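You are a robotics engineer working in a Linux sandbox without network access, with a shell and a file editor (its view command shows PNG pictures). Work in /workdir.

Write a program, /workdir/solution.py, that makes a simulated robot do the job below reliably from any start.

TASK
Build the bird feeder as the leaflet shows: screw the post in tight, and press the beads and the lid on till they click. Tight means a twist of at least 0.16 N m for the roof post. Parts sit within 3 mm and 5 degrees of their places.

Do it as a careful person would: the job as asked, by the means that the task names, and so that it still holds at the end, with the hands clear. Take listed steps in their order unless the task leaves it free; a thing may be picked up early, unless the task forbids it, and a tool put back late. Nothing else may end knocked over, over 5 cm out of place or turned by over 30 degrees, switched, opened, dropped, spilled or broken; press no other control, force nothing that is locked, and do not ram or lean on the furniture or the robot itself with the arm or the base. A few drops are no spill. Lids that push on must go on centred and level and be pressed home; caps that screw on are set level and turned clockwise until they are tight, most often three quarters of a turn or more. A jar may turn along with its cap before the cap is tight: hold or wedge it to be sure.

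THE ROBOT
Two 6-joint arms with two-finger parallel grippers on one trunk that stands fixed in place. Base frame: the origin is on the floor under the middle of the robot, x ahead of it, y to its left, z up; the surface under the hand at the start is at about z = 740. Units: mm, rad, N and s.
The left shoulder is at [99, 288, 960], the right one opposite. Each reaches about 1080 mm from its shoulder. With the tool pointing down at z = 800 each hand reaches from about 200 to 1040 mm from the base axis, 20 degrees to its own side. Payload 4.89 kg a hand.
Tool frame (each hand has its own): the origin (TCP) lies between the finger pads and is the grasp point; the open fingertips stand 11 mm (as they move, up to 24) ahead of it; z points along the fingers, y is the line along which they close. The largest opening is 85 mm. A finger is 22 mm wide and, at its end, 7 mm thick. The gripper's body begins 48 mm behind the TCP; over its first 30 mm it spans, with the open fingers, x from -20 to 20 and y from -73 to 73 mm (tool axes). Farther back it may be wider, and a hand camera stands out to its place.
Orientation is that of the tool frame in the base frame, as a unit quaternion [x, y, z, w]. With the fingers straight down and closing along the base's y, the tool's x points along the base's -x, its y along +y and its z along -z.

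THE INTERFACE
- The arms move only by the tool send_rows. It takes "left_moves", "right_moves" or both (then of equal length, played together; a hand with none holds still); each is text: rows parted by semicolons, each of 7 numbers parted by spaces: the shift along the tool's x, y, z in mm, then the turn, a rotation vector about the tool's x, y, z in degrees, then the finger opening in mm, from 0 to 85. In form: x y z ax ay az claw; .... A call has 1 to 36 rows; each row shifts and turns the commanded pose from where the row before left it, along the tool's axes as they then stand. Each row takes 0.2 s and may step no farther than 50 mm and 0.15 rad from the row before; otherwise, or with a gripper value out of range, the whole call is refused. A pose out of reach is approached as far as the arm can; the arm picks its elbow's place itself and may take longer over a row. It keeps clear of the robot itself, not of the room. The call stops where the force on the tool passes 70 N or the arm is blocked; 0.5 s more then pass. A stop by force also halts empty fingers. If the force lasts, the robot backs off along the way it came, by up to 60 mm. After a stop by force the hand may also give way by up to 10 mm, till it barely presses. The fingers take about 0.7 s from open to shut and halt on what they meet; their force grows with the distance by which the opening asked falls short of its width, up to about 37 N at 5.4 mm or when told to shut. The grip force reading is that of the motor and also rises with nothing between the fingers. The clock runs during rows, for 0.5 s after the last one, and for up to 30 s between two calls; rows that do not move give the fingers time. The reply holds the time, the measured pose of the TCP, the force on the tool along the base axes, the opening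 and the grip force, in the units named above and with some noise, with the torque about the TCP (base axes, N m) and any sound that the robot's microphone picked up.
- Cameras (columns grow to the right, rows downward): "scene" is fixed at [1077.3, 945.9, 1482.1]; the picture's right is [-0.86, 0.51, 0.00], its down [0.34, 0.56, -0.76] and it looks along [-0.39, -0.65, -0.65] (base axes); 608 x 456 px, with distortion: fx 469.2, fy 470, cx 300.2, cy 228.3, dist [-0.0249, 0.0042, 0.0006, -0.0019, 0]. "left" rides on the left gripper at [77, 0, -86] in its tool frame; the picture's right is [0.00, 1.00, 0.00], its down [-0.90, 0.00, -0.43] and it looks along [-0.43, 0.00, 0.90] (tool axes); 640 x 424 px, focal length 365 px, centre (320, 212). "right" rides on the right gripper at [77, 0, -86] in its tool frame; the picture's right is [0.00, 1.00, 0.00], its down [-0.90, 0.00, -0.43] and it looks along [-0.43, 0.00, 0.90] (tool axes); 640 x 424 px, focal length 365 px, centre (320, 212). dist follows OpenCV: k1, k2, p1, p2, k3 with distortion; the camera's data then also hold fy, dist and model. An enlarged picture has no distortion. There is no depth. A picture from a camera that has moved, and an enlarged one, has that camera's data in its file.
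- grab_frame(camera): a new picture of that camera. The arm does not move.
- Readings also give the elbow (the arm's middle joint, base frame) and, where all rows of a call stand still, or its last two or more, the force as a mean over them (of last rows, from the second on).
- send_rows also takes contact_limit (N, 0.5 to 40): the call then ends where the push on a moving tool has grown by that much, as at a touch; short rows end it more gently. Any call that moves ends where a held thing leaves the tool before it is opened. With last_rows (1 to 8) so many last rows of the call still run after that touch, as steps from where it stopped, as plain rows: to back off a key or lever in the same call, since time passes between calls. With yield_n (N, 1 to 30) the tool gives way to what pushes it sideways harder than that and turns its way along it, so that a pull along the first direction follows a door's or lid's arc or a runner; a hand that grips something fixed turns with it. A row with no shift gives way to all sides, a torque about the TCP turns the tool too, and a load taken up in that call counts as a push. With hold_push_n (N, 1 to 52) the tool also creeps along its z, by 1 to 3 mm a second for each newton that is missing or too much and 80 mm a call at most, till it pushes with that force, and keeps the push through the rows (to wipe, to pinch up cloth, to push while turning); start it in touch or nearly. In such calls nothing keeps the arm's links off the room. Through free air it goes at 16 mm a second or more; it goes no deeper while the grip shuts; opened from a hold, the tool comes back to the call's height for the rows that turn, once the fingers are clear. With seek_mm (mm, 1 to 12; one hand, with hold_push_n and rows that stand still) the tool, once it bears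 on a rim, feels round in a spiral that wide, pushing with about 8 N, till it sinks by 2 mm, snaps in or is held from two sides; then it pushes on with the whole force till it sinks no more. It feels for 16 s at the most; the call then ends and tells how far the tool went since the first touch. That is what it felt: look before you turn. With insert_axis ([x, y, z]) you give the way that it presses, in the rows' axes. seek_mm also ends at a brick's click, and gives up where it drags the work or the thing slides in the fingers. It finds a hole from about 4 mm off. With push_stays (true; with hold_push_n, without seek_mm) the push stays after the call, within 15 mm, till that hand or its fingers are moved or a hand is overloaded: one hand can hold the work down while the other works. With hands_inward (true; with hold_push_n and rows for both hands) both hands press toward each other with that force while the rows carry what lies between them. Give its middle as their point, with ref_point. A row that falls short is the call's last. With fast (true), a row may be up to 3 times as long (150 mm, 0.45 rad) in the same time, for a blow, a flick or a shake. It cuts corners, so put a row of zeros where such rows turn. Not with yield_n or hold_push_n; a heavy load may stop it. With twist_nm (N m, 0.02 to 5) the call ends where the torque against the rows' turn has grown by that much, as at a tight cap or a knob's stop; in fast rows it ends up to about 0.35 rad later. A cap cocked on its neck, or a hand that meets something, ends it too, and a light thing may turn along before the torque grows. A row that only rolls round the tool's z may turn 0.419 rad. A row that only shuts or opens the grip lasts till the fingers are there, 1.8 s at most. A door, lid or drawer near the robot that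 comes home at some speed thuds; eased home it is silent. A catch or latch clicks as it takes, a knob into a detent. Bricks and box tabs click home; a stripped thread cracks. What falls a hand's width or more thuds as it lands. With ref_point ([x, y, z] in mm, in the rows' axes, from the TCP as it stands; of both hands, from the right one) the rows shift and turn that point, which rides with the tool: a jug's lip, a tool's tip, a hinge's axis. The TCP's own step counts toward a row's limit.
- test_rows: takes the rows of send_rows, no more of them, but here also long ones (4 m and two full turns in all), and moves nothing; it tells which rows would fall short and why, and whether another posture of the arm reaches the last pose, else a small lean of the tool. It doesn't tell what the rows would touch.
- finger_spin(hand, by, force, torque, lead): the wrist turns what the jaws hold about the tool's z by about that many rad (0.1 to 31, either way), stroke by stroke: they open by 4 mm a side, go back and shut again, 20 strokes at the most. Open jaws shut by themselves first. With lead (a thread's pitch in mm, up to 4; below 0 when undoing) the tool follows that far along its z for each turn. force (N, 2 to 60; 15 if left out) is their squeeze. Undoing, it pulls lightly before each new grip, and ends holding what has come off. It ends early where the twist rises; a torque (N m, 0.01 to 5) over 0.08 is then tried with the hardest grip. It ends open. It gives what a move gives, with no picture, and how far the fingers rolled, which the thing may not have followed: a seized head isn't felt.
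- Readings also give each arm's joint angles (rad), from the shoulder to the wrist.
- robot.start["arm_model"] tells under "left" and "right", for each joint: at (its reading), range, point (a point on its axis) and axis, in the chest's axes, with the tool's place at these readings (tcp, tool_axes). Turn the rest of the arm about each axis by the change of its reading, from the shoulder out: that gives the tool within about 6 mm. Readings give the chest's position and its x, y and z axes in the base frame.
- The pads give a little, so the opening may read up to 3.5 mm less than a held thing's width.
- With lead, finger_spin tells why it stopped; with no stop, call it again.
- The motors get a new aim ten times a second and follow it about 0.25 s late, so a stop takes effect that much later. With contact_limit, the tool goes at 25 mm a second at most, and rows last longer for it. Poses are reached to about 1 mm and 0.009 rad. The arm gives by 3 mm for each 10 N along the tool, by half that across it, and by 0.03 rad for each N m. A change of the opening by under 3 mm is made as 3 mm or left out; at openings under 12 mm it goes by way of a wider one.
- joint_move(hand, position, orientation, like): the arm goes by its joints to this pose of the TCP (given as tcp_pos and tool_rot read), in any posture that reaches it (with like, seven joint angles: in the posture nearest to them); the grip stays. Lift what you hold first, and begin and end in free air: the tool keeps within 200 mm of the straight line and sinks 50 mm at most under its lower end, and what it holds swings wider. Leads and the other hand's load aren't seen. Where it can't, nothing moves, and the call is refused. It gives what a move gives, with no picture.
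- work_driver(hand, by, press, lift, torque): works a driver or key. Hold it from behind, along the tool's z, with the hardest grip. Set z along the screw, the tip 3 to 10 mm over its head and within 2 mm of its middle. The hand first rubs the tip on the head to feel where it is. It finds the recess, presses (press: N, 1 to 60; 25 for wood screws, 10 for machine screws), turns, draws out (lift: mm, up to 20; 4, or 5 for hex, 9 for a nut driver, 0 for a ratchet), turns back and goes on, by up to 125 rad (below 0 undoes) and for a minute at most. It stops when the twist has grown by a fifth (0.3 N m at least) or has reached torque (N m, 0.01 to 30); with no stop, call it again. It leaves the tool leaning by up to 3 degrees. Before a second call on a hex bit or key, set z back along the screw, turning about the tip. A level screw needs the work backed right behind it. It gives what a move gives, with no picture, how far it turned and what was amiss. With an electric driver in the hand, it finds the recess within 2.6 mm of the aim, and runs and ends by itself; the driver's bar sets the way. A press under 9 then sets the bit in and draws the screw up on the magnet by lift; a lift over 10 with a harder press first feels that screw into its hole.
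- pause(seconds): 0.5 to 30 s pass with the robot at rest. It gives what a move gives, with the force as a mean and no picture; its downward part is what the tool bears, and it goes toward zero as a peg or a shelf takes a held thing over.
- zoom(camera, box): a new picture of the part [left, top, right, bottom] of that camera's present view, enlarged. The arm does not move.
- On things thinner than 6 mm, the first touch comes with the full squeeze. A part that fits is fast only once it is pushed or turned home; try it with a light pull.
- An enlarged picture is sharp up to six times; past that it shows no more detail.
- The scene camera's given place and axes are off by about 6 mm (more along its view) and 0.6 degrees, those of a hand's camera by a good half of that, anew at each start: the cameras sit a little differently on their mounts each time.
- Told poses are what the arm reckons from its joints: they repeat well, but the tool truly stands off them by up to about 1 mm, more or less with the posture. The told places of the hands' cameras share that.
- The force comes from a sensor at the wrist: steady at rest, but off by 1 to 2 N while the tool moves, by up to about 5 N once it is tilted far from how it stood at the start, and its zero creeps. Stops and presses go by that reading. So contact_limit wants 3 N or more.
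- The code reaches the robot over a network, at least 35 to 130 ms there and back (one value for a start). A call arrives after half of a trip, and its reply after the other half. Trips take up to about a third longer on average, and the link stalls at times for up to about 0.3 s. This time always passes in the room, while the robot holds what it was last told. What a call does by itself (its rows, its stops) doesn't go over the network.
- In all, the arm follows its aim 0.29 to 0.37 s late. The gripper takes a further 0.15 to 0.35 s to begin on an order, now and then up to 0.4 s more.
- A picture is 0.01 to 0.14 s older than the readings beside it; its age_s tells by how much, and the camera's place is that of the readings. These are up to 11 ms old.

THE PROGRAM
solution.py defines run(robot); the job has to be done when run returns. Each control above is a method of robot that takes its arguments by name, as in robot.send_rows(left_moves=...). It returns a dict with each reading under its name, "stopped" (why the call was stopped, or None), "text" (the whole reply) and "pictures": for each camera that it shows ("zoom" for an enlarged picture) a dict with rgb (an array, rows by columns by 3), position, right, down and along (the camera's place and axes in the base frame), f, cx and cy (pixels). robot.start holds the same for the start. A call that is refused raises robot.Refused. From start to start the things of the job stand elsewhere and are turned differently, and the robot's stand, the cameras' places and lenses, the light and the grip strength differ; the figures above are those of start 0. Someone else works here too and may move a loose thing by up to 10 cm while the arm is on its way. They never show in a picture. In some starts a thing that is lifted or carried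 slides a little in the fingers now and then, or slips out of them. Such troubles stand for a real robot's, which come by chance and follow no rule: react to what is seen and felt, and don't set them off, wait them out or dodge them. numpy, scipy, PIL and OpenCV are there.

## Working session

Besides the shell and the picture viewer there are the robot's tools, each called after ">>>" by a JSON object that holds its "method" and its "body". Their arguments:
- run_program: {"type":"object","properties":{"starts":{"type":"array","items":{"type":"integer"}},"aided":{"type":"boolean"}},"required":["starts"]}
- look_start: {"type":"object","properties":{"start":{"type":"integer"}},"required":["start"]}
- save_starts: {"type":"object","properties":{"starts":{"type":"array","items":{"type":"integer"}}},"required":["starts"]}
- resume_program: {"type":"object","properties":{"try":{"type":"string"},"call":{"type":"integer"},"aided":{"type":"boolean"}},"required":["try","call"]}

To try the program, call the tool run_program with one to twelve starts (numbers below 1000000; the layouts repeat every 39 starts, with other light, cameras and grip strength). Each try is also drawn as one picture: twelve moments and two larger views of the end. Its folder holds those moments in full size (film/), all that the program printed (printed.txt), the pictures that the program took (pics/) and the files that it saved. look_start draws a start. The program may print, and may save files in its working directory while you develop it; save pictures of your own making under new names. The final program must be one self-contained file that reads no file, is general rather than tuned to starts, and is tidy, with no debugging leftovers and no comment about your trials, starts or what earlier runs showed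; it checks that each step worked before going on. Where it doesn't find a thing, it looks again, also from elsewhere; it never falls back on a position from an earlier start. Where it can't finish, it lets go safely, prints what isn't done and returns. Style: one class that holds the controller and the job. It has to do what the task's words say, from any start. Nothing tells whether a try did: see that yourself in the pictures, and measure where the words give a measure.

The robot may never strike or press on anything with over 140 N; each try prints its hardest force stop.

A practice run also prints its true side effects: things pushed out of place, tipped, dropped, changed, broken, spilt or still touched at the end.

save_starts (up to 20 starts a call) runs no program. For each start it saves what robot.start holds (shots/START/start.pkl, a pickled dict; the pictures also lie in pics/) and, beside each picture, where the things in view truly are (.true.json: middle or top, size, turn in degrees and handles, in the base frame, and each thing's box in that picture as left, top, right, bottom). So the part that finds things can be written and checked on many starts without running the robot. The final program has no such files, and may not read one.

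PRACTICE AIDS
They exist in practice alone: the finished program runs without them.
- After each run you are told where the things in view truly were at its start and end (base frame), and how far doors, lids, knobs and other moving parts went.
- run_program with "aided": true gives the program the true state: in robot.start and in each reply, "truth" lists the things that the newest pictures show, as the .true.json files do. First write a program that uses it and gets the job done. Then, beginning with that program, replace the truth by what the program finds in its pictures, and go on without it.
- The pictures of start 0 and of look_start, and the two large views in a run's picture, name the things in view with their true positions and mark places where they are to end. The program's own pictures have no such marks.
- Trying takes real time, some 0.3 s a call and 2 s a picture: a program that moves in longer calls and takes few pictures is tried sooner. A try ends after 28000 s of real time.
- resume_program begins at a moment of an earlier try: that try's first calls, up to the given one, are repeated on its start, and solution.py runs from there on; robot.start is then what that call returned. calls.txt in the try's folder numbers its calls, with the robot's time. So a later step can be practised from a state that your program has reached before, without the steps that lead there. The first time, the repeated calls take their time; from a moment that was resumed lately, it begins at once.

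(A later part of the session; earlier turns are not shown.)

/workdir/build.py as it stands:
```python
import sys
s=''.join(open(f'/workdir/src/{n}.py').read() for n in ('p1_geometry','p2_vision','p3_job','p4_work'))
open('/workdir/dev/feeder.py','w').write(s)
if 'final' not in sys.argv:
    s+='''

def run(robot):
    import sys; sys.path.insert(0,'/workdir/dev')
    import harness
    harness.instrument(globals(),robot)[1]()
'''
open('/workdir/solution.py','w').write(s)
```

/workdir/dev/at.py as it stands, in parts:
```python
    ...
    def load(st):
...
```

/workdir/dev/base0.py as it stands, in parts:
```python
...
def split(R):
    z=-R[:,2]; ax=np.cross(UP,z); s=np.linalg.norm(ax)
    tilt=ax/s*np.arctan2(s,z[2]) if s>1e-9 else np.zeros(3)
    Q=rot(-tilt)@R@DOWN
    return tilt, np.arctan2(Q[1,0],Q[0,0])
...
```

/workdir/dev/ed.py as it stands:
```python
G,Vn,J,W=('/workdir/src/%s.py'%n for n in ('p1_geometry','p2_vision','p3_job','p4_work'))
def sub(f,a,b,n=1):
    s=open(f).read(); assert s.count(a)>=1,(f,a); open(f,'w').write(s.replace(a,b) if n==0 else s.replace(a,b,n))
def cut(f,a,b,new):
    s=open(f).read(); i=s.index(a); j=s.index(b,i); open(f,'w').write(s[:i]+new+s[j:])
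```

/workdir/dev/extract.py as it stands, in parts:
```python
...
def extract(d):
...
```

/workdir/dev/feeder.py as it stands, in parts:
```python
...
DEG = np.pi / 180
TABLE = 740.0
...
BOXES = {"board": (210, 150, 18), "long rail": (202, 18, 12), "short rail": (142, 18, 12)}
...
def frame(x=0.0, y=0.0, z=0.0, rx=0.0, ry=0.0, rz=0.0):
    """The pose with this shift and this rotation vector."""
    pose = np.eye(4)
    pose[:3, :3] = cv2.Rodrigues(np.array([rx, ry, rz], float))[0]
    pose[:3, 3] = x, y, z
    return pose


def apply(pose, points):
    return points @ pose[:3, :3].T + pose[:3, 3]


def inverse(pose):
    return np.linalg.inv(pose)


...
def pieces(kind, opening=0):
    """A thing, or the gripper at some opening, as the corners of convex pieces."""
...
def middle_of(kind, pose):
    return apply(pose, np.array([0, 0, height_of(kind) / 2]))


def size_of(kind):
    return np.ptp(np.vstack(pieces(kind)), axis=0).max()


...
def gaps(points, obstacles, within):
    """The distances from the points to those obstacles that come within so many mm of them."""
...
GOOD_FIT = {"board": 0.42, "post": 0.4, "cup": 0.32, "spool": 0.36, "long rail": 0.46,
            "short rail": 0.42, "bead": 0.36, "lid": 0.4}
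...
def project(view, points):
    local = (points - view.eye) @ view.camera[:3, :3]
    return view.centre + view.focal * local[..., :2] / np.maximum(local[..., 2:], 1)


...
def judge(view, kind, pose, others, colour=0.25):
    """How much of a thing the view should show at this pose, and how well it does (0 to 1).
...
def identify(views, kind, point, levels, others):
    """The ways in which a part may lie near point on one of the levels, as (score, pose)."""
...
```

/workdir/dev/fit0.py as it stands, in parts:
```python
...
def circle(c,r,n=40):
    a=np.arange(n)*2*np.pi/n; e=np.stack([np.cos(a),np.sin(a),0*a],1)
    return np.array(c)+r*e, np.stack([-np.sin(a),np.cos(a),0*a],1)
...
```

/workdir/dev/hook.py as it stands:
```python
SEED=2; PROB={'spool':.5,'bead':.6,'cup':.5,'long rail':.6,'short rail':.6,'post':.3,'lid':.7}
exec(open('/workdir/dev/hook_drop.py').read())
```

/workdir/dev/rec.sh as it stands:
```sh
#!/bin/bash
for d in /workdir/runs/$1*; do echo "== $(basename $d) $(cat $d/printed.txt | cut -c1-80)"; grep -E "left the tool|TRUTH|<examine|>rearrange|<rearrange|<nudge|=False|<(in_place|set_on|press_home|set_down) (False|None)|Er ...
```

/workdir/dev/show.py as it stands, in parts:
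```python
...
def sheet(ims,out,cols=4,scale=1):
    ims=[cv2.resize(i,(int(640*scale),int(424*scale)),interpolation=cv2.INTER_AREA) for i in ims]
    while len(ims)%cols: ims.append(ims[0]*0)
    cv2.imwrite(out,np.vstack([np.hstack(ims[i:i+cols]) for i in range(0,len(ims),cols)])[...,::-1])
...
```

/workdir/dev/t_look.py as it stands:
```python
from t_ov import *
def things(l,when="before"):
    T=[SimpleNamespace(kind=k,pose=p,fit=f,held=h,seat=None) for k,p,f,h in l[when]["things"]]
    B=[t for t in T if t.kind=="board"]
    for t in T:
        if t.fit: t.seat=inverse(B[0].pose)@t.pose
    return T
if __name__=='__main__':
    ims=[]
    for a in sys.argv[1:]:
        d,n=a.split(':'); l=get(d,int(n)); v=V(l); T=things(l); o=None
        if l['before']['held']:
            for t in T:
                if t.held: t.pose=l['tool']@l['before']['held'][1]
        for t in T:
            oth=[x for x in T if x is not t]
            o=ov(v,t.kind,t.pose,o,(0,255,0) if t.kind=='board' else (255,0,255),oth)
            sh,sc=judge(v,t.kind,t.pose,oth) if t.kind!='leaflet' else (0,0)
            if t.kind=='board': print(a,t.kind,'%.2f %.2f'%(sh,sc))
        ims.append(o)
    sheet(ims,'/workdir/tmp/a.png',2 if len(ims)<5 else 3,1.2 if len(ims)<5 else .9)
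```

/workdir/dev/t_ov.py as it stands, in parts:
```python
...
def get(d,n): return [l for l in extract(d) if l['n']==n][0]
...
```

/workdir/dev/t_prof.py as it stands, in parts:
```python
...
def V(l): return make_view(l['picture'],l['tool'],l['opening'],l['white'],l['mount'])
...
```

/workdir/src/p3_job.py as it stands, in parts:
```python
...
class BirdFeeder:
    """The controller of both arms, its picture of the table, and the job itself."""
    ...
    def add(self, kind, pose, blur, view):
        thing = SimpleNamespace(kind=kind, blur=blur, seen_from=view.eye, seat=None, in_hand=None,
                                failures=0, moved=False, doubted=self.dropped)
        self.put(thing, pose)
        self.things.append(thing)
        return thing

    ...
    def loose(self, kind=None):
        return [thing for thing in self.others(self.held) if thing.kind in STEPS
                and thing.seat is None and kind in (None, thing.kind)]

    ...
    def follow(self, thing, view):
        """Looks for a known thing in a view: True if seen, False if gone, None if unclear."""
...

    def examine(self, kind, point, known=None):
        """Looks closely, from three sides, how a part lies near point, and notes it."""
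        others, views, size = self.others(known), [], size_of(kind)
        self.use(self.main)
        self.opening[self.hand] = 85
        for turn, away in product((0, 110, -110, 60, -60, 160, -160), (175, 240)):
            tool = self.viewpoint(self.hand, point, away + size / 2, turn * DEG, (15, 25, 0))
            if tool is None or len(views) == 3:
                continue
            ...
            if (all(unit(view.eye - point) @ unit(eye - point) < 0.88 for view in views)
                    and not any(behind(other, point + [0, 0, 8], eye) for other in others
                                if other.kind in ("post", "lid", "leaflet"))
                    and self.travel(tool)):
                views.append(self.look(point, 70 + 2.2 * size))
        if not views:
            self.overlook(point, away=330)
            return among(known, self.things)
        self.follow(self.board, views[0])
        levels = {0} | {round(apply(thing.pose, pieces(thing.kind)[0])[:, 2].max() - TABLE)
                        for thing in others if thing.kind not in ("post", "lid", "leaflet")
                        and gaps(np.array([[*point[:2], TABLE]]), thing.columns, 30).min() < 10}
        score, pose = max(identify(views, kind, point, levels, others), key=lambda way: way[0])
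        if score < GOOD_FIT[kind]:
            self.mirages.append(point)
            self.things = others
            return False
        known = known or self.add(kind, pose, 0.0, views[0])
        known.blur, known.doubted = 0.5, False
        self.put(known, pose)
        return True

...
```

View /workdir/tmp/a.png

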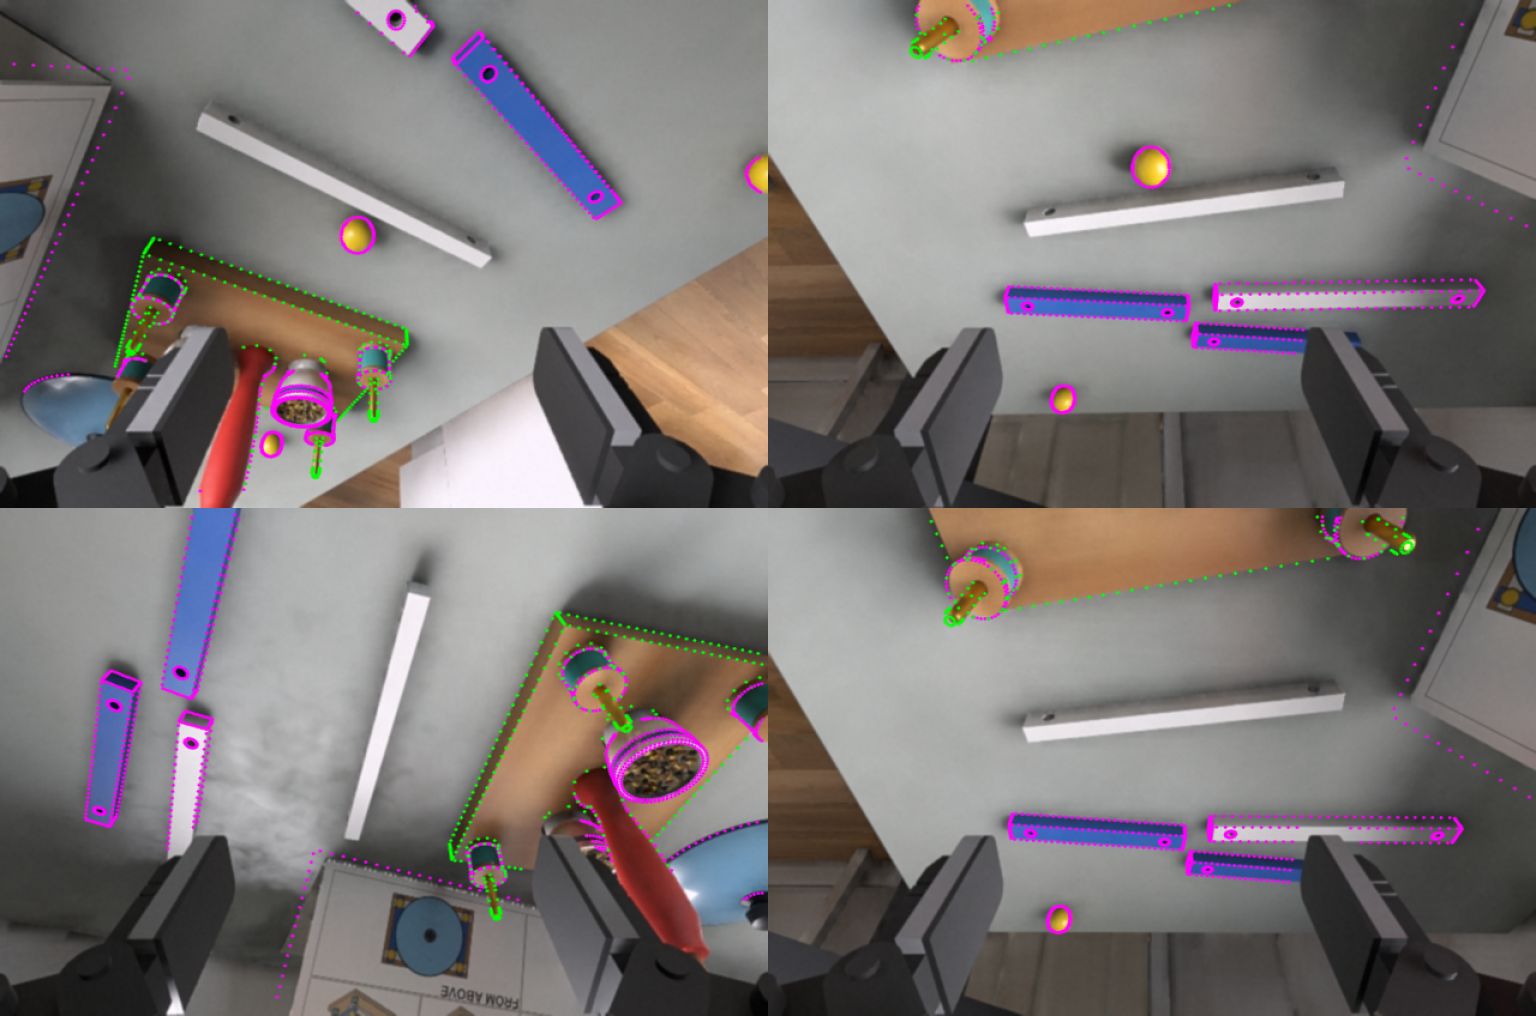

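```bash
cd /workdir; sed -n 1608,1640p runs/026_start15/log.txt | cut -c1-200; cat dev/dropstat.py; python3 - <<'E'
import pickle,numpy as np,sys
sys.path.insert(0,'/workdir/dev')
from feeder import *
s,c=pickle.load(open('/workdir/runs/026_start15/calls.pkl','rb'))
r=c[674][2]; T=frame(*r['left_tcp_pos'],*Rotation.from_quat(r['left_tool_rot']).as_rotvec())
for i,row in enumerate(c[675][1]['left_moves'].split(';')[:12]):
    v=[float(x) for x in row.split()]; T=T@frame(*v[:3],*np.array(v[3:6])*DEG); print(i+1,T[:3,3].round(),T[:3,1].round(2))
for n in range(675,684):
    print(n+1,c[n][0],c[n][2].get('time'),[(t['name'],t.get('centre'),t.get('tilt')) for t in (sum(c[n][2]['truth'].values(),[]) if isinstance(c[n][2].get('truth'),dict) else c[n][2].get('truth') or []) if 'bead' in t['name']])
E
```

```text
 >mount_part bead<434.8 24.5 740.0 y0.0 t0.0>
  >fetch left bead<434.8 24.5 740.0 y0.0 t0.0> f [21]
   >plan left bead<434.8 24.5 740.0 y0.0 t0.0> [<823.1 160.5 810.0 y-215.7 t0.0>] [21]
   <plan [<434.8 24.5 740.0 y-30.0 t0.0>,<-0.0 0.0 27.0 y0.0 t180.0>] #670 (0.2s)
   >park
   #671 l t2020 n23  p[434.3, 24.8, 822.6] F[1.6, -0.1, 0.2] T0.02 o31.6 stops so far: 1, the hardest at 70 N
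   #672 grab_frame
   #673 l t2023 n12 {'contact_limit': 6} p[434.6, 24.4, 766.4] F[1.7, 0.2, 0.0] T0.02 o31.6 stops so far: 1, the hardest at 70 N
   #674 l t2025 n1  p[434.7, 24.5, 766.5] F[1.4, 0.3, 0.3] T0.03 o21.6 stops so far: 1, the hardest at 70 N
   #675 l t2026 n3  p[434.6, 24.5, 806.8] F[1.9, 0.1, -0.3] T0.0 o21.6 stops so far: 1, the hardest at 70 N
  <fetch True #675 (0.5s)
  >set_on bead<434.4 25.1 740.0 y-30.0 t0.0>
   >take_aim <-85.0 55.0 70.0 y-90.0 t0.0> 22.00
    #676 l t2029 n36  p[507.0, 23.0, 809.1] F[0.6, 0.0, 0.3] T0.01 o0.0 stops so far: 1, the hardest at 70 N | stopped in row 8 (left hand): the held thing left the tool; the commanded pose is now the
    >lose_held
     >forget bead<506.3 23.1 782.7 y-16.6 t0.5>
    <lose_held None #676 (0.0s)
   <take_aim False board<786.2 254.7 740.0 y-215.7 t0.0> (0.2s)
  <set_on None #676 (0.3s)
 <mount_part False #676 (0.8s)
 >put_away
 <put_away None #676 (0.0s)
 >search f
  >find_fallen bead
  <find_fallen False #676 (0.0s)
  >overlook [506.31, 23.06, 740.0] 0 480
   >park
   #677 l t2032 n15  p[392.2, 124.5, 1081.8] F[1.9, 0.5, -0.1] T-0.02 o84.8 heard: thud | stops so far: 1, the hardest at 70 N
   #678 grab_frame
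  >find_fallen bead
  <find_fallen False #678 (0.0s)
  >overlook [966.05, 616.71, 740.0] 0 480
   >park
import sys,re,numpy as np,glob
R={}
for f in sorted(sum((glob.glob(f'/workdir/runs/{a}*/log.txt') for a in sys.argv[1:]),[])):
  L=[l for l in open(f) if 'DROPPED' in l or 'TRUTH' in l]+['']
  for i,l in enumerate(L):
    m=re.search(r'DROPPED (\w+) h (\d+) v (\d+) aim \[\s*(\S+)\s+(\S+?)\s*\]',l)
    if m and 'TRUTH' in L[i+1]:
        T=eval(L[i+1].split('TRUTH')[1]); a=np.array([float(m[4]),float(m[5])])
        if T:
            t=min(T,key=lambda t:np.linalg.norm(np.array(t['centre'][:2])-a)); s='%s %d/%d'%(m[1][0],np.linalg.norm(np.array(t['centre'][:2])-a),t['tilt'])
        else: s=m[1][0]+' gone@%s,%s'%(m[4],m[5])
        R.setdefault((int(m[3]),int(m[2])),[]).append(s)
for k in sorted(R): print(k,'  '.join(sorted(R[k])))
1 [435.  24. 807.] [ 0.5   0.86 -0.01]
2 [435.  24. 807.] [ 0.5   0.86 -0.01]
3 [435.  24. 807.] [ 0.5   0.86 -0.01]
4 [435.  24. 807.] [ 0.5   0.86 -0.01]
5 [454.  23. 808.] [ 0.45  0.89 -0.01]
6 [473.  22. 808.] [ 0.39  0.92 -0.01]
7 [492.  22. 809.] [ 0.34  0.94 -0.01]
8 [511.  23. 810.] [ 0.28  0.96 -0.  ]
9 [530.  24. 810.] [ 0.22  0.98 -0.  ]
10 [549.  25. 811.] [ 0.16  0.99 -0.  ]
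11 [568.  28. 811.] [ 0.1  1.  -0. ]
12 [586.  31. 811.] [ 0.03  1.   -0.  ]
676 send_rows 2028.6 [('wooden bead', [750.0, 350.0, 821.0], 0), ('wooden bead', [686.0, 260.0, 821.0], 0), ('wooden bead', [470.0, -175.0, 402.0], 166), ('wooden bead', [888.0, 250.0, 821.0], 0)]
677 send_rows 2032.3 [('wooden bead', [750.0, 350.0, 821.0], 0), ('wooden bead', [686.0, 260.0, 821.0], 0), ('wooden bead', [698.0, -251.0, 11.0], 90), ('wooden bead', [888.0, 250.0, 821.0], 0)]
678 grab_frame None [('wooden bead', [750.0, 350.0, 821.0], 0), ('wooden bead', [686.0, 260.0, 821.0], 0), ('wooden bead', [698.0, -251.0, 11.0], 90), ('wooden bead', [888.0, 250.0, 821.0], 0)]
679 send_rows 2038.2 [('wooden bead', [750.0, 350.0, 821.0], 0), ('wooden bead', [686.0, 260.0, 821.0], 0), ('wooden bead', [698.0, -251.0, 11.0], 90), ('wooden bead', [888.0, 250.0, 821.0], 0)]
680 grab_frame None [('wooden bead', [750.0, 350.0, 821.0], 0), ('wooden bead', [686.0, 260.0, 821.0], 0), ('wooden bead', [698.0, -251.0, 11.0], 90), ('wooden bead', [888.0, 250.0, 821.0], 0)]
681 send_rows 2042.4 [('wooden bead', [750.0, 350.0, 821.0], 0), ('wooden bead', [686.0, 260.0, 821.0], 0), ('wooden bead', [698.0, -251.0, 11.0], 90), ('wooden bead', [888.0, 250.0, 821.0], 0)]
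682 grab_frame None [('wooden bead', [750.0, 350.0, 821.0], 0), ('wooden bead', [686.0, 260.0, 821.0], 0), ('wooden bead', [698.0, -251.0, 11.0], 90), ('wooden bead', [888.0, 250.0, 821.0], 0)]
683 send_rows 2046.6 [('wooden bead', [750.0, 350.0, 821.0], 0), ('wooden bead', [686.0, 260.0, 821.0], 0), ('wooden bead', [698.0, -251.0, 11.0], 90), ('wooden bead', [888.0, 250.0, 821.0], 0)]
684 grab_frame None [('wooden bead', [750.0, 350.0, 821.0], 0), ('wooden bead', [686.0, 260.0, 821.0], 0), ('wooden bead', [698.0, -251.0, 11.0], 90), ('wooden bead', [888.0, 250.0, 821.0], 0)]
```

```bash
cd /workdir; python3 dev/dropstat.py 020 022 023 | cut -c1-400; python3 - <<'E'
import pickle,numpy as np,sys
for d,n,k in (('022_start2',107,'bead'),('024_start2',56,'spool'),('026_start15',503,'short'),('019_start2',173,'lid'),('018_start0',382,'bead'),('018_start0',217,'long'),('017_start14',160,'cup')):
    s,c=pickle.load(open(f'/workdir/runs/{d}/calls.pkl','rb'))
    print(d,k)
    for i in range(n-2,min(n+2,len(c))):
        r=c[i][2]; tr=r.get('truth') or []
        tr=sum(tr.values(),[]) if isinstance(tr,dict) else tr
        p=np.array(c[n-1][2]['left_tcp_pos' if 'left_moves' in c[n-1][1] else 'right_tcp_pos'])
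        T=[(t.get('centre'),t.get('tilt')) for t in tr if k in t['name'] and t.get('centre')]
        print('  ',i+1,r.get('time'),r.get('left_tcp_pos'),r.get('left_grasp_force'),sorted(T,key=lambda t:np.linalg.norm(np.array(t[0])[:2]-p[:2]))[:1])
E
```

```text
(100, 20) b 53/0  s 14/0  s 39/0
(100, 55) b 37/0  b 46/0  b 7/0  b 77/180  s 19/0
(100, 92) b 35/0  b 36/0  c 43/0  c 43/78  c 5/78  c 70/78  s 41/0  s 77/0  s 93/180
(200, 20) b 24/180  b 52/0  b 76/96  s 28/0  s 3/0  s 43/0  s 73/0
(200, 30) c 79/0  c 83/0
(200, 55) s 49/0  s 66/0
(200, 92) b 131/90  b 36/0  b 46/96  b 54/0  b 79/0  c 117/78  s 42/0  s 50/0
022_start2 bead
   106 248.9 [310.2, 2.2, 821.8] 39.8 [([373.0, 91.0, 751.0], 0)]
   107 250.9 [404.8, 102.6, 860.6] 32.5 [([373.0, 91.0, 751.0], 0)]
   108 253.6 [372.3, 91.5, 821.9] 0.0 [([373.0, 91.0, 751.0], 0)]
   109 None None None [([373.0, 91.0, 751.0], 0)]
024_start2 spool
   55 152.8 [452.6, 146.6, 767.0] 40.5 [([453.0, 147.0, 754.0], 0)]
   56 154.1 [452.2, 147.0, 822.5] 31.3 [([453.0, 147.0, 754.0], 0)]
   57 155.6 [452.3, 146.9, 822.6] 0.1 [([453.0, 147.0, 754.0], 0)]
   58 157.2 [452.4, 146.7, 877.1] 0.0 [([453.0, 147.0, 754.0], 0)]
026_start15 short
   502 1556.6 [619.1, -39.4, 768.3] 42.8 [([634.0, -56.0, 746.0], 0)]
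   503 1557.9 [619.2, -39.5, 808.8] 32.1 [([633.0, -56.0, 746.0], 0)]
   504 1559.2 [619.1, -39.5, 808.8] 0.1 [([633.0, -56.0, 746.0], 0)]
   505 1560.7 [618.6, -39.3, 863.4] 0.1 [([633.0, -56.0, 746.0], 0)]
019_start2 lid
   172 893.7 [977.6, 369.7, 844.6] 39.9 []
   173 895.4 [886.9, 373.6, 927.2] 32.1 []
   174 898.6 [736.4, 381.6, 1083.1] 32.1 []
   175 None None None []
018_start0 bead
   381 896.2 [598.2, 337.3, 821.4] 37.0 []
   382 900.0 [529.7, 136.4, 858.2] 29.5 []
   383 904.0 [398.6, 215.8, 1082.8] 29.7 []
   384 None None None []
018_start0 long
   216 561.7 [501.6, 2.8, 768.3] 37.3 []
   217 563.2 [502.0, 2.8, 823.2] 29.6 []
   218 564.5 [502.0, 2.8, 823.2] 0.1 []
   219 566.0 [501.5, 2.7, 878.5] 0.0 []
017_start14 cup
   159 425.3 [339.0, 418.5, 1120.0] 0.1 []
   160 426.6 [339.1, 418.5, 1120.0] 0.0 []
   161 428.3 [339.1, 418.5, 1120.0] 0.2 []
   162 429.7 [339.1, 418.5, 1119.9] 0.1 []
```

```bash
cd /workdir; python3 - <<'E'
import pickle,numpy as np,sys
for d,n,k in (('022_start2',107,'bead'),):
    s,c=pickle.load(open(f'/workdir/runs/{d}/calls.pkl','rb'))
    for i in range(n-3,min(n+3,len(c))):
        r=c[i][2]; tr=r.get('truth') or []
        tr=sum(tr.values(),[]) if isinstance(tr,dict) else tr
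        print('  ',i+1,r.get('time'),r.get('left_tcp_pos'),[(t.get('centre'),t.get('tilt')) for t in tr if k in t['name'] and t.get('centre')])
E
grep -n -A14 "#382 " runs/018_start0/log.txt | cut -c1-140 | head -30;  grep -n -B3 -A14 "#274 " runs/018_start8/log.txt | cut -c1-140 | head -30
```

```text
   105 247.3 [310.2, 2.2, 767.5] [([857.0, 478.0, 751.0], 96), ([607.0, 225.0, 751.0], 90), ([373.0, 91.0, 751.0], 0), ([310.0, 2.0, 751.0], 1)]
   106 248.9 [310.2, 2.2, 821.8] [([857.0, 478.0, 751.0], 96), ([607.0, 225.0, 751.0], 90), ([373.0, 91.0, 751.0], 0), ([310.0, 2.0, 805.0], 1)]
   107 250.9 [404.8, 102.6, 860.6] [([857.0, 478.0, 751.0], 96), ([607.0, 225.0, 751.0], 90), ([373.0, 91.0, 751.0], 0), ([375.0, 29.0, 751.0], 119)]
   108 253.6 [372.3, 91.5, 821.9] [([857.0, 478.0, 751.0], 96), ([607.0, 225.0, 751.0], 90), ([373.0, 91.0, 751.0], 0), ([377.0, 34.0, 751.0], 96)]
   109 None None [([857.0, 478.0, 751.0], 96), ([607.0, 225.0, 751.0], 90), ([373.0, 91.0, 751.0], 0), ([377.0, 34.0, 751.0], 96)]
   110 257.8 [372.5, 91.0, 767.3] [([857.0, 478.0, 751.0], 96), ([607.0, 225.0, 751.0], 90), ([373.0, 91.0, 751.0], 0), ([377.0, 34.0, 751.0], 96)]
796:    #382 l t900 n21  p[529.7, 136.4, 858.2] F[-0.2, -0.5, 0.1] T-0.03 o0.0 stopped in row 16 (left hand): the held thing left the tool; 
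797-    >lose_held
798-     >forget bead<529.5 136.8 832.3 y-71.7 t0.1>
799-    <lose_held None  (0.0s)
800-   <take_aim False board<699.0 127.8 740.0 y13.6 t0.0> (0.1s)
801-  <set_on None  (0.1s)
802- <mount_part False  (1.1s)
803- >put_away
804- <put_away None  (0.0s)
805- >search f
806-  >overlook [529.53, 136.77, 740.0] 0 480
807-   >park
808-   #383 l t904 n16  p[398.6, 215.8, 1082.8] F[1.1, -0.2, -0.6] T-0.01 o0.0 
809-   #384 grab_frame
810-   >add bead <496.6 -8.2 740.0 y0.0 t0.0> 1.38 view
596- <mount_part False  (8.0s)
597- >put_away
598-  >set_down [8]
599:   #274 l t673 n16  p[432.6, 53.5, 1062.0] F[-1.3, 0.3, 0.5] T0.02 o0.0 heard: thud, thud | stopped in row 9 (left hand): the held thing
600-   >lose_held
601-    >forget bead<433.6 53.6 1034.1 y-29.8 t0.1>
602-   <lose_held None  (0.0s)
603-  <set_down False  (0.1s)
604- <put_away None  (0.2s)
605- >search f
606-  >overlook [433.58, 53.55, 740.0] 0 480
607-   >park
608-   #275 l t675 n9  p[324.3, 160.6, 1082.2] F[-1.1, 0.4, 0.4] T0.01 o0.0 
609-   #276 grab_frame
610-   >add bead <472.2 134.1 740.0 y0.0 t0.0> 1.26 view
611- <search True  (0.5s)
612- >mount_part bead<838.6 98.3 740.0 y0.0 t0.0>
613-  >fetch left bead<838.6 98.3 740.0 y0.0 t0.0> f [21]
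```

```bash
cd /workdir/dev; cat t_ov.py; cat > t_ident.py <<'E'
"""every examine of the forced-drop runs, again with the present identify"""
import re,glob,time,ast,os
os.environ['OMP_NUM_THREADS']=os.environ['OPENBLAS_NUM_THREADS']='1'
from t_look import *
cv2.setNumThreads(1)
NAME={'spool':'spool','bead':'bead','cup':'cup','post':'post','lid':'lid','long rail':'long rail','short rail':'short rail'}
def collect(pats):
    out=[]
    for f in sorted(sum((glob.glob(f'/workdir/runs/{p}*/log.txt') for p in pats),[])):
        d=f.split('/')[-2]; L=extract(d); calls=pickle.load(open(f.replace('log.txt','calls.pkl'),'rb'))[1]; cur=None
        for s in open(f):
            s=s.strip(); m=re.match(r'>examine (.*?) (\[.*?\]) ?(.*)',s)
            if m: cur=dict(run=d,kind=m[1],point=np.array(ast.literal_eval(m[2])),known=m[3] not in('','None'),ns=[])
            m=re.match(r'#(\d+) zoom',s)
            if m and cur: cur['ns'].append(int(m[1]))
            if s.startswith('<examine') and cur:
                if cur['ns']:
                    cur['looks']=[l for l in L if l['n'] in cur['ns']]; tr=[]
                    for n in cur['ns']:
                        t=calls[n-1][2].get('truth') or []; t=sum(t.values(),[]) if isinstance(t,dict) else t
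                        tr+=[x for x in t if NAME[cur['kind']] in x['name'] and x not in tr and x.get('centre')]
                    cur['truth']=[(t['centre'],t.get('tilt'),t.get('yaw')) for t in tr]; cur['id']='%s:%d'%(d[:3]+d[9:],cur['ns'][-1])
                    pickle.dump(cur,open('/workdir/tmp/ident/%s.pkl'%cur['id'],'wb')); out.append(cur['id'])
                cur=None
        extract.cache_clear()
    return out
def load(i):
    c=pickle.load(open(f'/workdir/tmp/ident/{i}.pkl','rb')); l=c['looks'][-1]
    c['views']=[V(x) for x in c['looks']]
    j=BirdFeeder.__new__(BirdFeeder); j.things=[]; j.board=j.held=None; j.dropped=True; j.mirages=[]; j.hand='left'; j.calibrated={'left'}
    for k,p,f,h in l['before']['things']:
        t=j.add(k,p,0.5,c['views'][0]); t.f=f
        if k=='board': j.board=t
    for t in j.things:
        if t.f: t.seat=inverse(j.board.pose)@t.pose
    known=None
    if c['known']: known=min(j.loose(c['kind']),key=lambda t:np.linalg.norm(middle_of(t.kind,t.pose)-c['point']))
    return c,j,known
def one(i):
    c,j,known=load(i); t=time.process_time(); kind=c['kind']
    score,pose=j.best_fit(c['views'],kind,c['point'],known); m=middle_of(kind,pose); tilt=np.degrees(np.arccos(np.clip(pose[2,2],-1,1)))
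    others=[middle_of(kind,o.pose) for o in j.others(known) if o.kind==kind]
    tr=[x for x in c['truth'] if np.linalg.norm(np.array(x[0])[:2]-c['point'][:2])<40+size_of(kind)/2 and all(np.linalg.norm(o-x[0])>8 for o in others)]
    ok=score>=GOOD_FIT[kind]
    if not tr: return i,'FALSE+' if ok else 'none','%s %s %.2f %s t%.0f'%(i,kind,score,m.round().astype(int).tolist(),tilt)
    b=min(tr,key=lambda x:np.linalg.norm(m-x[0])); e=np.linalg.norm(m-b[0]); dt=abs(tilt-b[1]) if kind not in BOXES and kind!='spool' else abs(abs(90-tilt)-abs(90-b[1]))
    good=e<4 and dt<8
    return i,('ok' if ok else 'LOW') if good else ('WRONG' if ok else 'MISS'),'%s %s%s %.2f %s t%.0f e%.1f | %s %s %.0fs'%(i,kind,'*'*c['known'],score,m.round().astype(int).tolist(),tilt,e,[int(x) for x in b[0]],b[1],time.process_time()-t)
if __name__=='__main__':
    if sys.argv[1]=='collect': os.makedirs('/workdir/tmp/ident',exist_ok=True); print(len(collect(sys.argv[2:]))); sys.exit()
    ids=sorted(os.path.basename(f)[:-4] for f in glob.glob('/workdir/tmp/ident/*.pkl'))
    if sys.argv[1]!='all': ids=[i for i in ids if i in sys.argv[1:] or pickle.load(open(f'/workdir/tmp/ident/{i}.pkl','rb'))['kind'] in sys.argv[1:]]
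    from multiprocessing import Pool; from collections import Counter
    R=Pool(2).map(one,ids,1)
    for i,v,s in R:
        if v not in('ok','none') or len(ids)<8: print(v,s)
    print(Counter(v for _,v,_ in R))
    pickle.dump(R,open('/workdir/tmp/ident_last.pkl','wb'))
E
python3 - <<'E'
import sys; sys.path.insert(0,'/workdir/dev')
from ed import *
sub(J,'''        self.follow(self.board, views[0])
        levels = {0} | {round(apply(thing.pose, pieces(thing.kind)[0])[:, 2].max() - TABLE)
                        for thing in others if thing.kind not in ("post", "lid", "leaflet")
                        and gaps(np.array([[*point[:2], TABLE]]), thing.columns, 30).min() < 10}
        score, pose = max(identify(views, kind, point, levels, others), key=lambda way: way[0])
''','''        score, pose = self.best_fit(views, kind, point, known)
''')
sub(J,'''    def examine(self''','''    def best_fit(self, views, kind, point, known):
        """(score, pose) of the way of lying near point that fits the views best."""
        others = self.others(known)
        self.follow(self.board, views[0])
        levels = {0} | {round(apply(thing.pose, pieces(thing.kind)[0])[:, 2].max() - TABLE)
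                        for thing in others if thing.kind not in ("post", "lid", "leaflet")
                        and gaps(np.array([[*point[:2], TABLE]]), thing.columns, 30).min() < 10}
        return max(identify(views, kind, point, levels, others), key=lambda way: way[0])

    def examine(self''')
E
cd /workdir; rm dev/hook.py; python3 build.py; cd dev; python3 t_ident.py collect 024 025 026
```

```text
from t_prof import *
def ov(v,kind,pose,o=None,col=(255,0,255),others=()):
    if o is None: o=np.clip(v.rgb,0,255).astype(np.uint8).copy()
    for u in project(v,apply(pose,lines_in(v,kind,pose,list(others))[0][:,:3])): cv2.circle(o,(int(u[0]*16),int(u[1]*16)),12,col,-1,cv2.LINE_AA,4)
    return o
def get(d,n): return [l for l in extract(d) if l['n']==n][0]
if __name__=='__main__':
    ims=[]
    for a in sys.argv[1:]:
        d,n=a.split(':'); l=get(d,int(n)); v=V(l); kind,ih=l['before']['held']; tool=l['tool']
        p=locate_held(v,kind,tool@ih,tool@frame(z=apply(ih,np.array([0,0,HOLDS[kind][1]]))[2]))
        o=ov(v,kind,tool@ih,col=(0,255,0))
        ims.append(o if p is None else ov(v,kind,p,o))
    sheet(ims,'/workdir/tmp/a.png',2,1.25)
107
```

```bash
cd /workdir/dev; time timeout 570 python3 t_ident.py all
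```

```text
real	9m30.013s
user	0m0.282s
sys	0m0.074s
```

```bash
cd /workdir/dev; pkill -f t_ident; (time python3 t_ident.py all) > ../tmp/ident0.txt 2>&1; cat ../tmp/ident0.txt
```

```text
MISS 02611:267 cup 0.27 [712, 175, 781] t0 e9.8 | [719, 173, 774] 0 7s
WRONG 02611:288 cup 0.35 [718, 174, 781] t0 e7.1 | [719, 173, 774] 0 8s
MISS 02611:525 short rail* 0.40 [525, -87, 746] t0 e6.6 | [530, -92, 746] 0 12s
MISS 02611:590 bead 0.06 [628, 69, 752] t132 e73.3 | [612, 78, 823] 0 2s
MISS 02611:600 bead 0.30 [622, 118, 810] t131 e42.9 | [612, 78, 823] 0 9s
MISS 02611:614 bead 0.07 [641, 73, 751] t92 e77.5 | [612, 78, 823] 0 5s
MISS 02611:630 bead 0.14 [627, 94, 810] t130 e26.2 | [612, 78, 823] 0 11s
MISS 02611:641 bead 0.02 [639, 34, 751] t180 e88.5 | [612, 78, 823] 0 6s
MISS 02611:668 bead 0.15 [570, 115, 822] t133 e56.0 | [612, 78, 823] 0 13s
MISS 02611:707 bead 0.16 [602, 100, 809] t92 e28.1 | [612, 78, 823] 0 10s
MISS 02615:300 long rail 0.45 [673, 142, 750] t83 e22.8 | [692, 129, 749] 90 13s
MISS 02615:336 long rail* 0.45 [691, 130, 754] t5 e8.1 | [693, 131, 746] 0 15s
MISS 02615:378 short rail* 0.41 [549, 98, 746] t0 e19.6 | [563, 84, 746] 0 15s
MISS 02615:386 short rail* 0.41 [549, 98, 746] t0 e19.8 | [563, 84, 746] 0 15s
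WRONG 02615:420 short rail 0.43 [549, 98, 746] t0 e19.6 | [563, 84, 746] 0 15s
MISS 02615:437 short rail* 0.42 [548, 98, 746] t0 e19.7 | [562, 84, 746] 0 15s
MISS 02615:443 short rail 0.41 [548, 98, 746] t0 e19.6 | [562, 84, 746] 0 15s
WRONG 02615:477 short rail 0.43 [549, 98, 746] t0 e19.3 | [562, 84, 746] 0 15s
MISS 02616:261 cup 0.12 [716, 380, 761] t79 e5.6 | [718, 375, 763] 180 4s
MISS 02616:273 cup 0.13 [709, 379, 763] t180 e9.7 | [718, 375, 763] 180 4s
MISS 02616:283 cup 0.11 [717, 373, 761] t79 e2.6 | [718, 375, 763] 180 4s
LOW 0262:201 cup 0.31 [908, 654, 763] t180 e2.1 | [907, 654, 765] 174 4s
LOW 0262:211 cup 0.29 [906, 653, 763] t180 e2.2 | [907, 654, 765] 174 4s
FALSE+ 0262:341 spool 0.63 [424, 109, 754] t0
FALSE+ 0262:364 spool 0.63 [563, 308, 754] t0
FALSE+ 0262:384 spool 0.62 [801, 490, 754] t0
WRONG 0262:42 post* 0.42 [478, 195, 763] t84 e10.4 | [481, 191, 754] 90 14s
MISS 0262:478 short rail 0.34 [591, 174, 750] t84 e23.5 | [594, 193, 764] 94 11s
MISS 0262:490 short rail 0.35 [609, 187, 752] t85 e20.0 | [594, 193, 764] 94 11s
WRONG 0262:504 short rail 0.42 [569, 211, 764] t87 e31.3 | [594, 193, 764] 94 22s
MISS 0262:526 short rail 0.35 [592, 174, 750] t88 e23.4 | [594, 193, 764] 94 22s
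MISS 0262:540 short rail 0.33 [591, 174, 751] t85 e23.5 | [594, 193, 764] 94 23s
Counter({'ok': 52, 'none': 23, 'MISS': 22, 'WRONG': 5, 'FALSE+': 3, 'LOW': 2})

real	8m8.448s
user	16m1.777s
sys	0m1.649s
```

```bash
cd /workdir/dev; cat > t_ident_show.py <<'E'
from t_ident import *
ims=[]
for i in sys.argv[1:]:
    c,j,known=load(i); kind=c['kind']
    score,pose=j.best_fit(c['views'],kind,c['point'],known); oth=j.others(known)
    print(i,'%.2f'%score,[tuple(np.round(judge(v,kind,pose,oth,0),2).tolist()) for v in c['views']],c['truth'][:4])
    for v in (c['views']*3)[:3]:
        o=ov(v,kind,pose,None,(255,0,255),oth); u=project(v,c['point']); cv2.circle(o,(int(u[0]),int(u[1])),5,(0,255,0),1); ims.append(o)
sheet(ims,'/workdir/tmp/a.png',3,.75)
E
python3 t_ident_show.py 02615:378 02611:525 02616:261 0262:201
```

```text
02615:378 0.41 [(1.0, 0.42), (1.0, 0.38), (1.0, 0.43)] [([563.0, 84.0, 746.0], 0, 130.0), ([634.0, -56.0, 746.0], 0, -51.0)]
02611:525 0.40 [(1.0, 0.35), (1.0, 0.45), (1.0, 0.4)] [([530.0, -92.0, 746.0], 0, -45.0), ([501.0, -130.0, 746.0], 0, -41.0)]
02616:261 0.12 [(1.0, 0.19), (0.99, 0.12), (1.0, 0.11)] [([653.0, 190.0, 774.0], 0, -91.0), ([718.0, 375.0, 763.0], 180, 94.0)]
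0262:201 0.31 [(1.0, 0.35), (1.0, 0.39), (0.92, 0.17)] [([631.0, 130.0, 774.0], 0, -168.0), ([907.0, 654.0, 765.0], 174, -147.0)]
```

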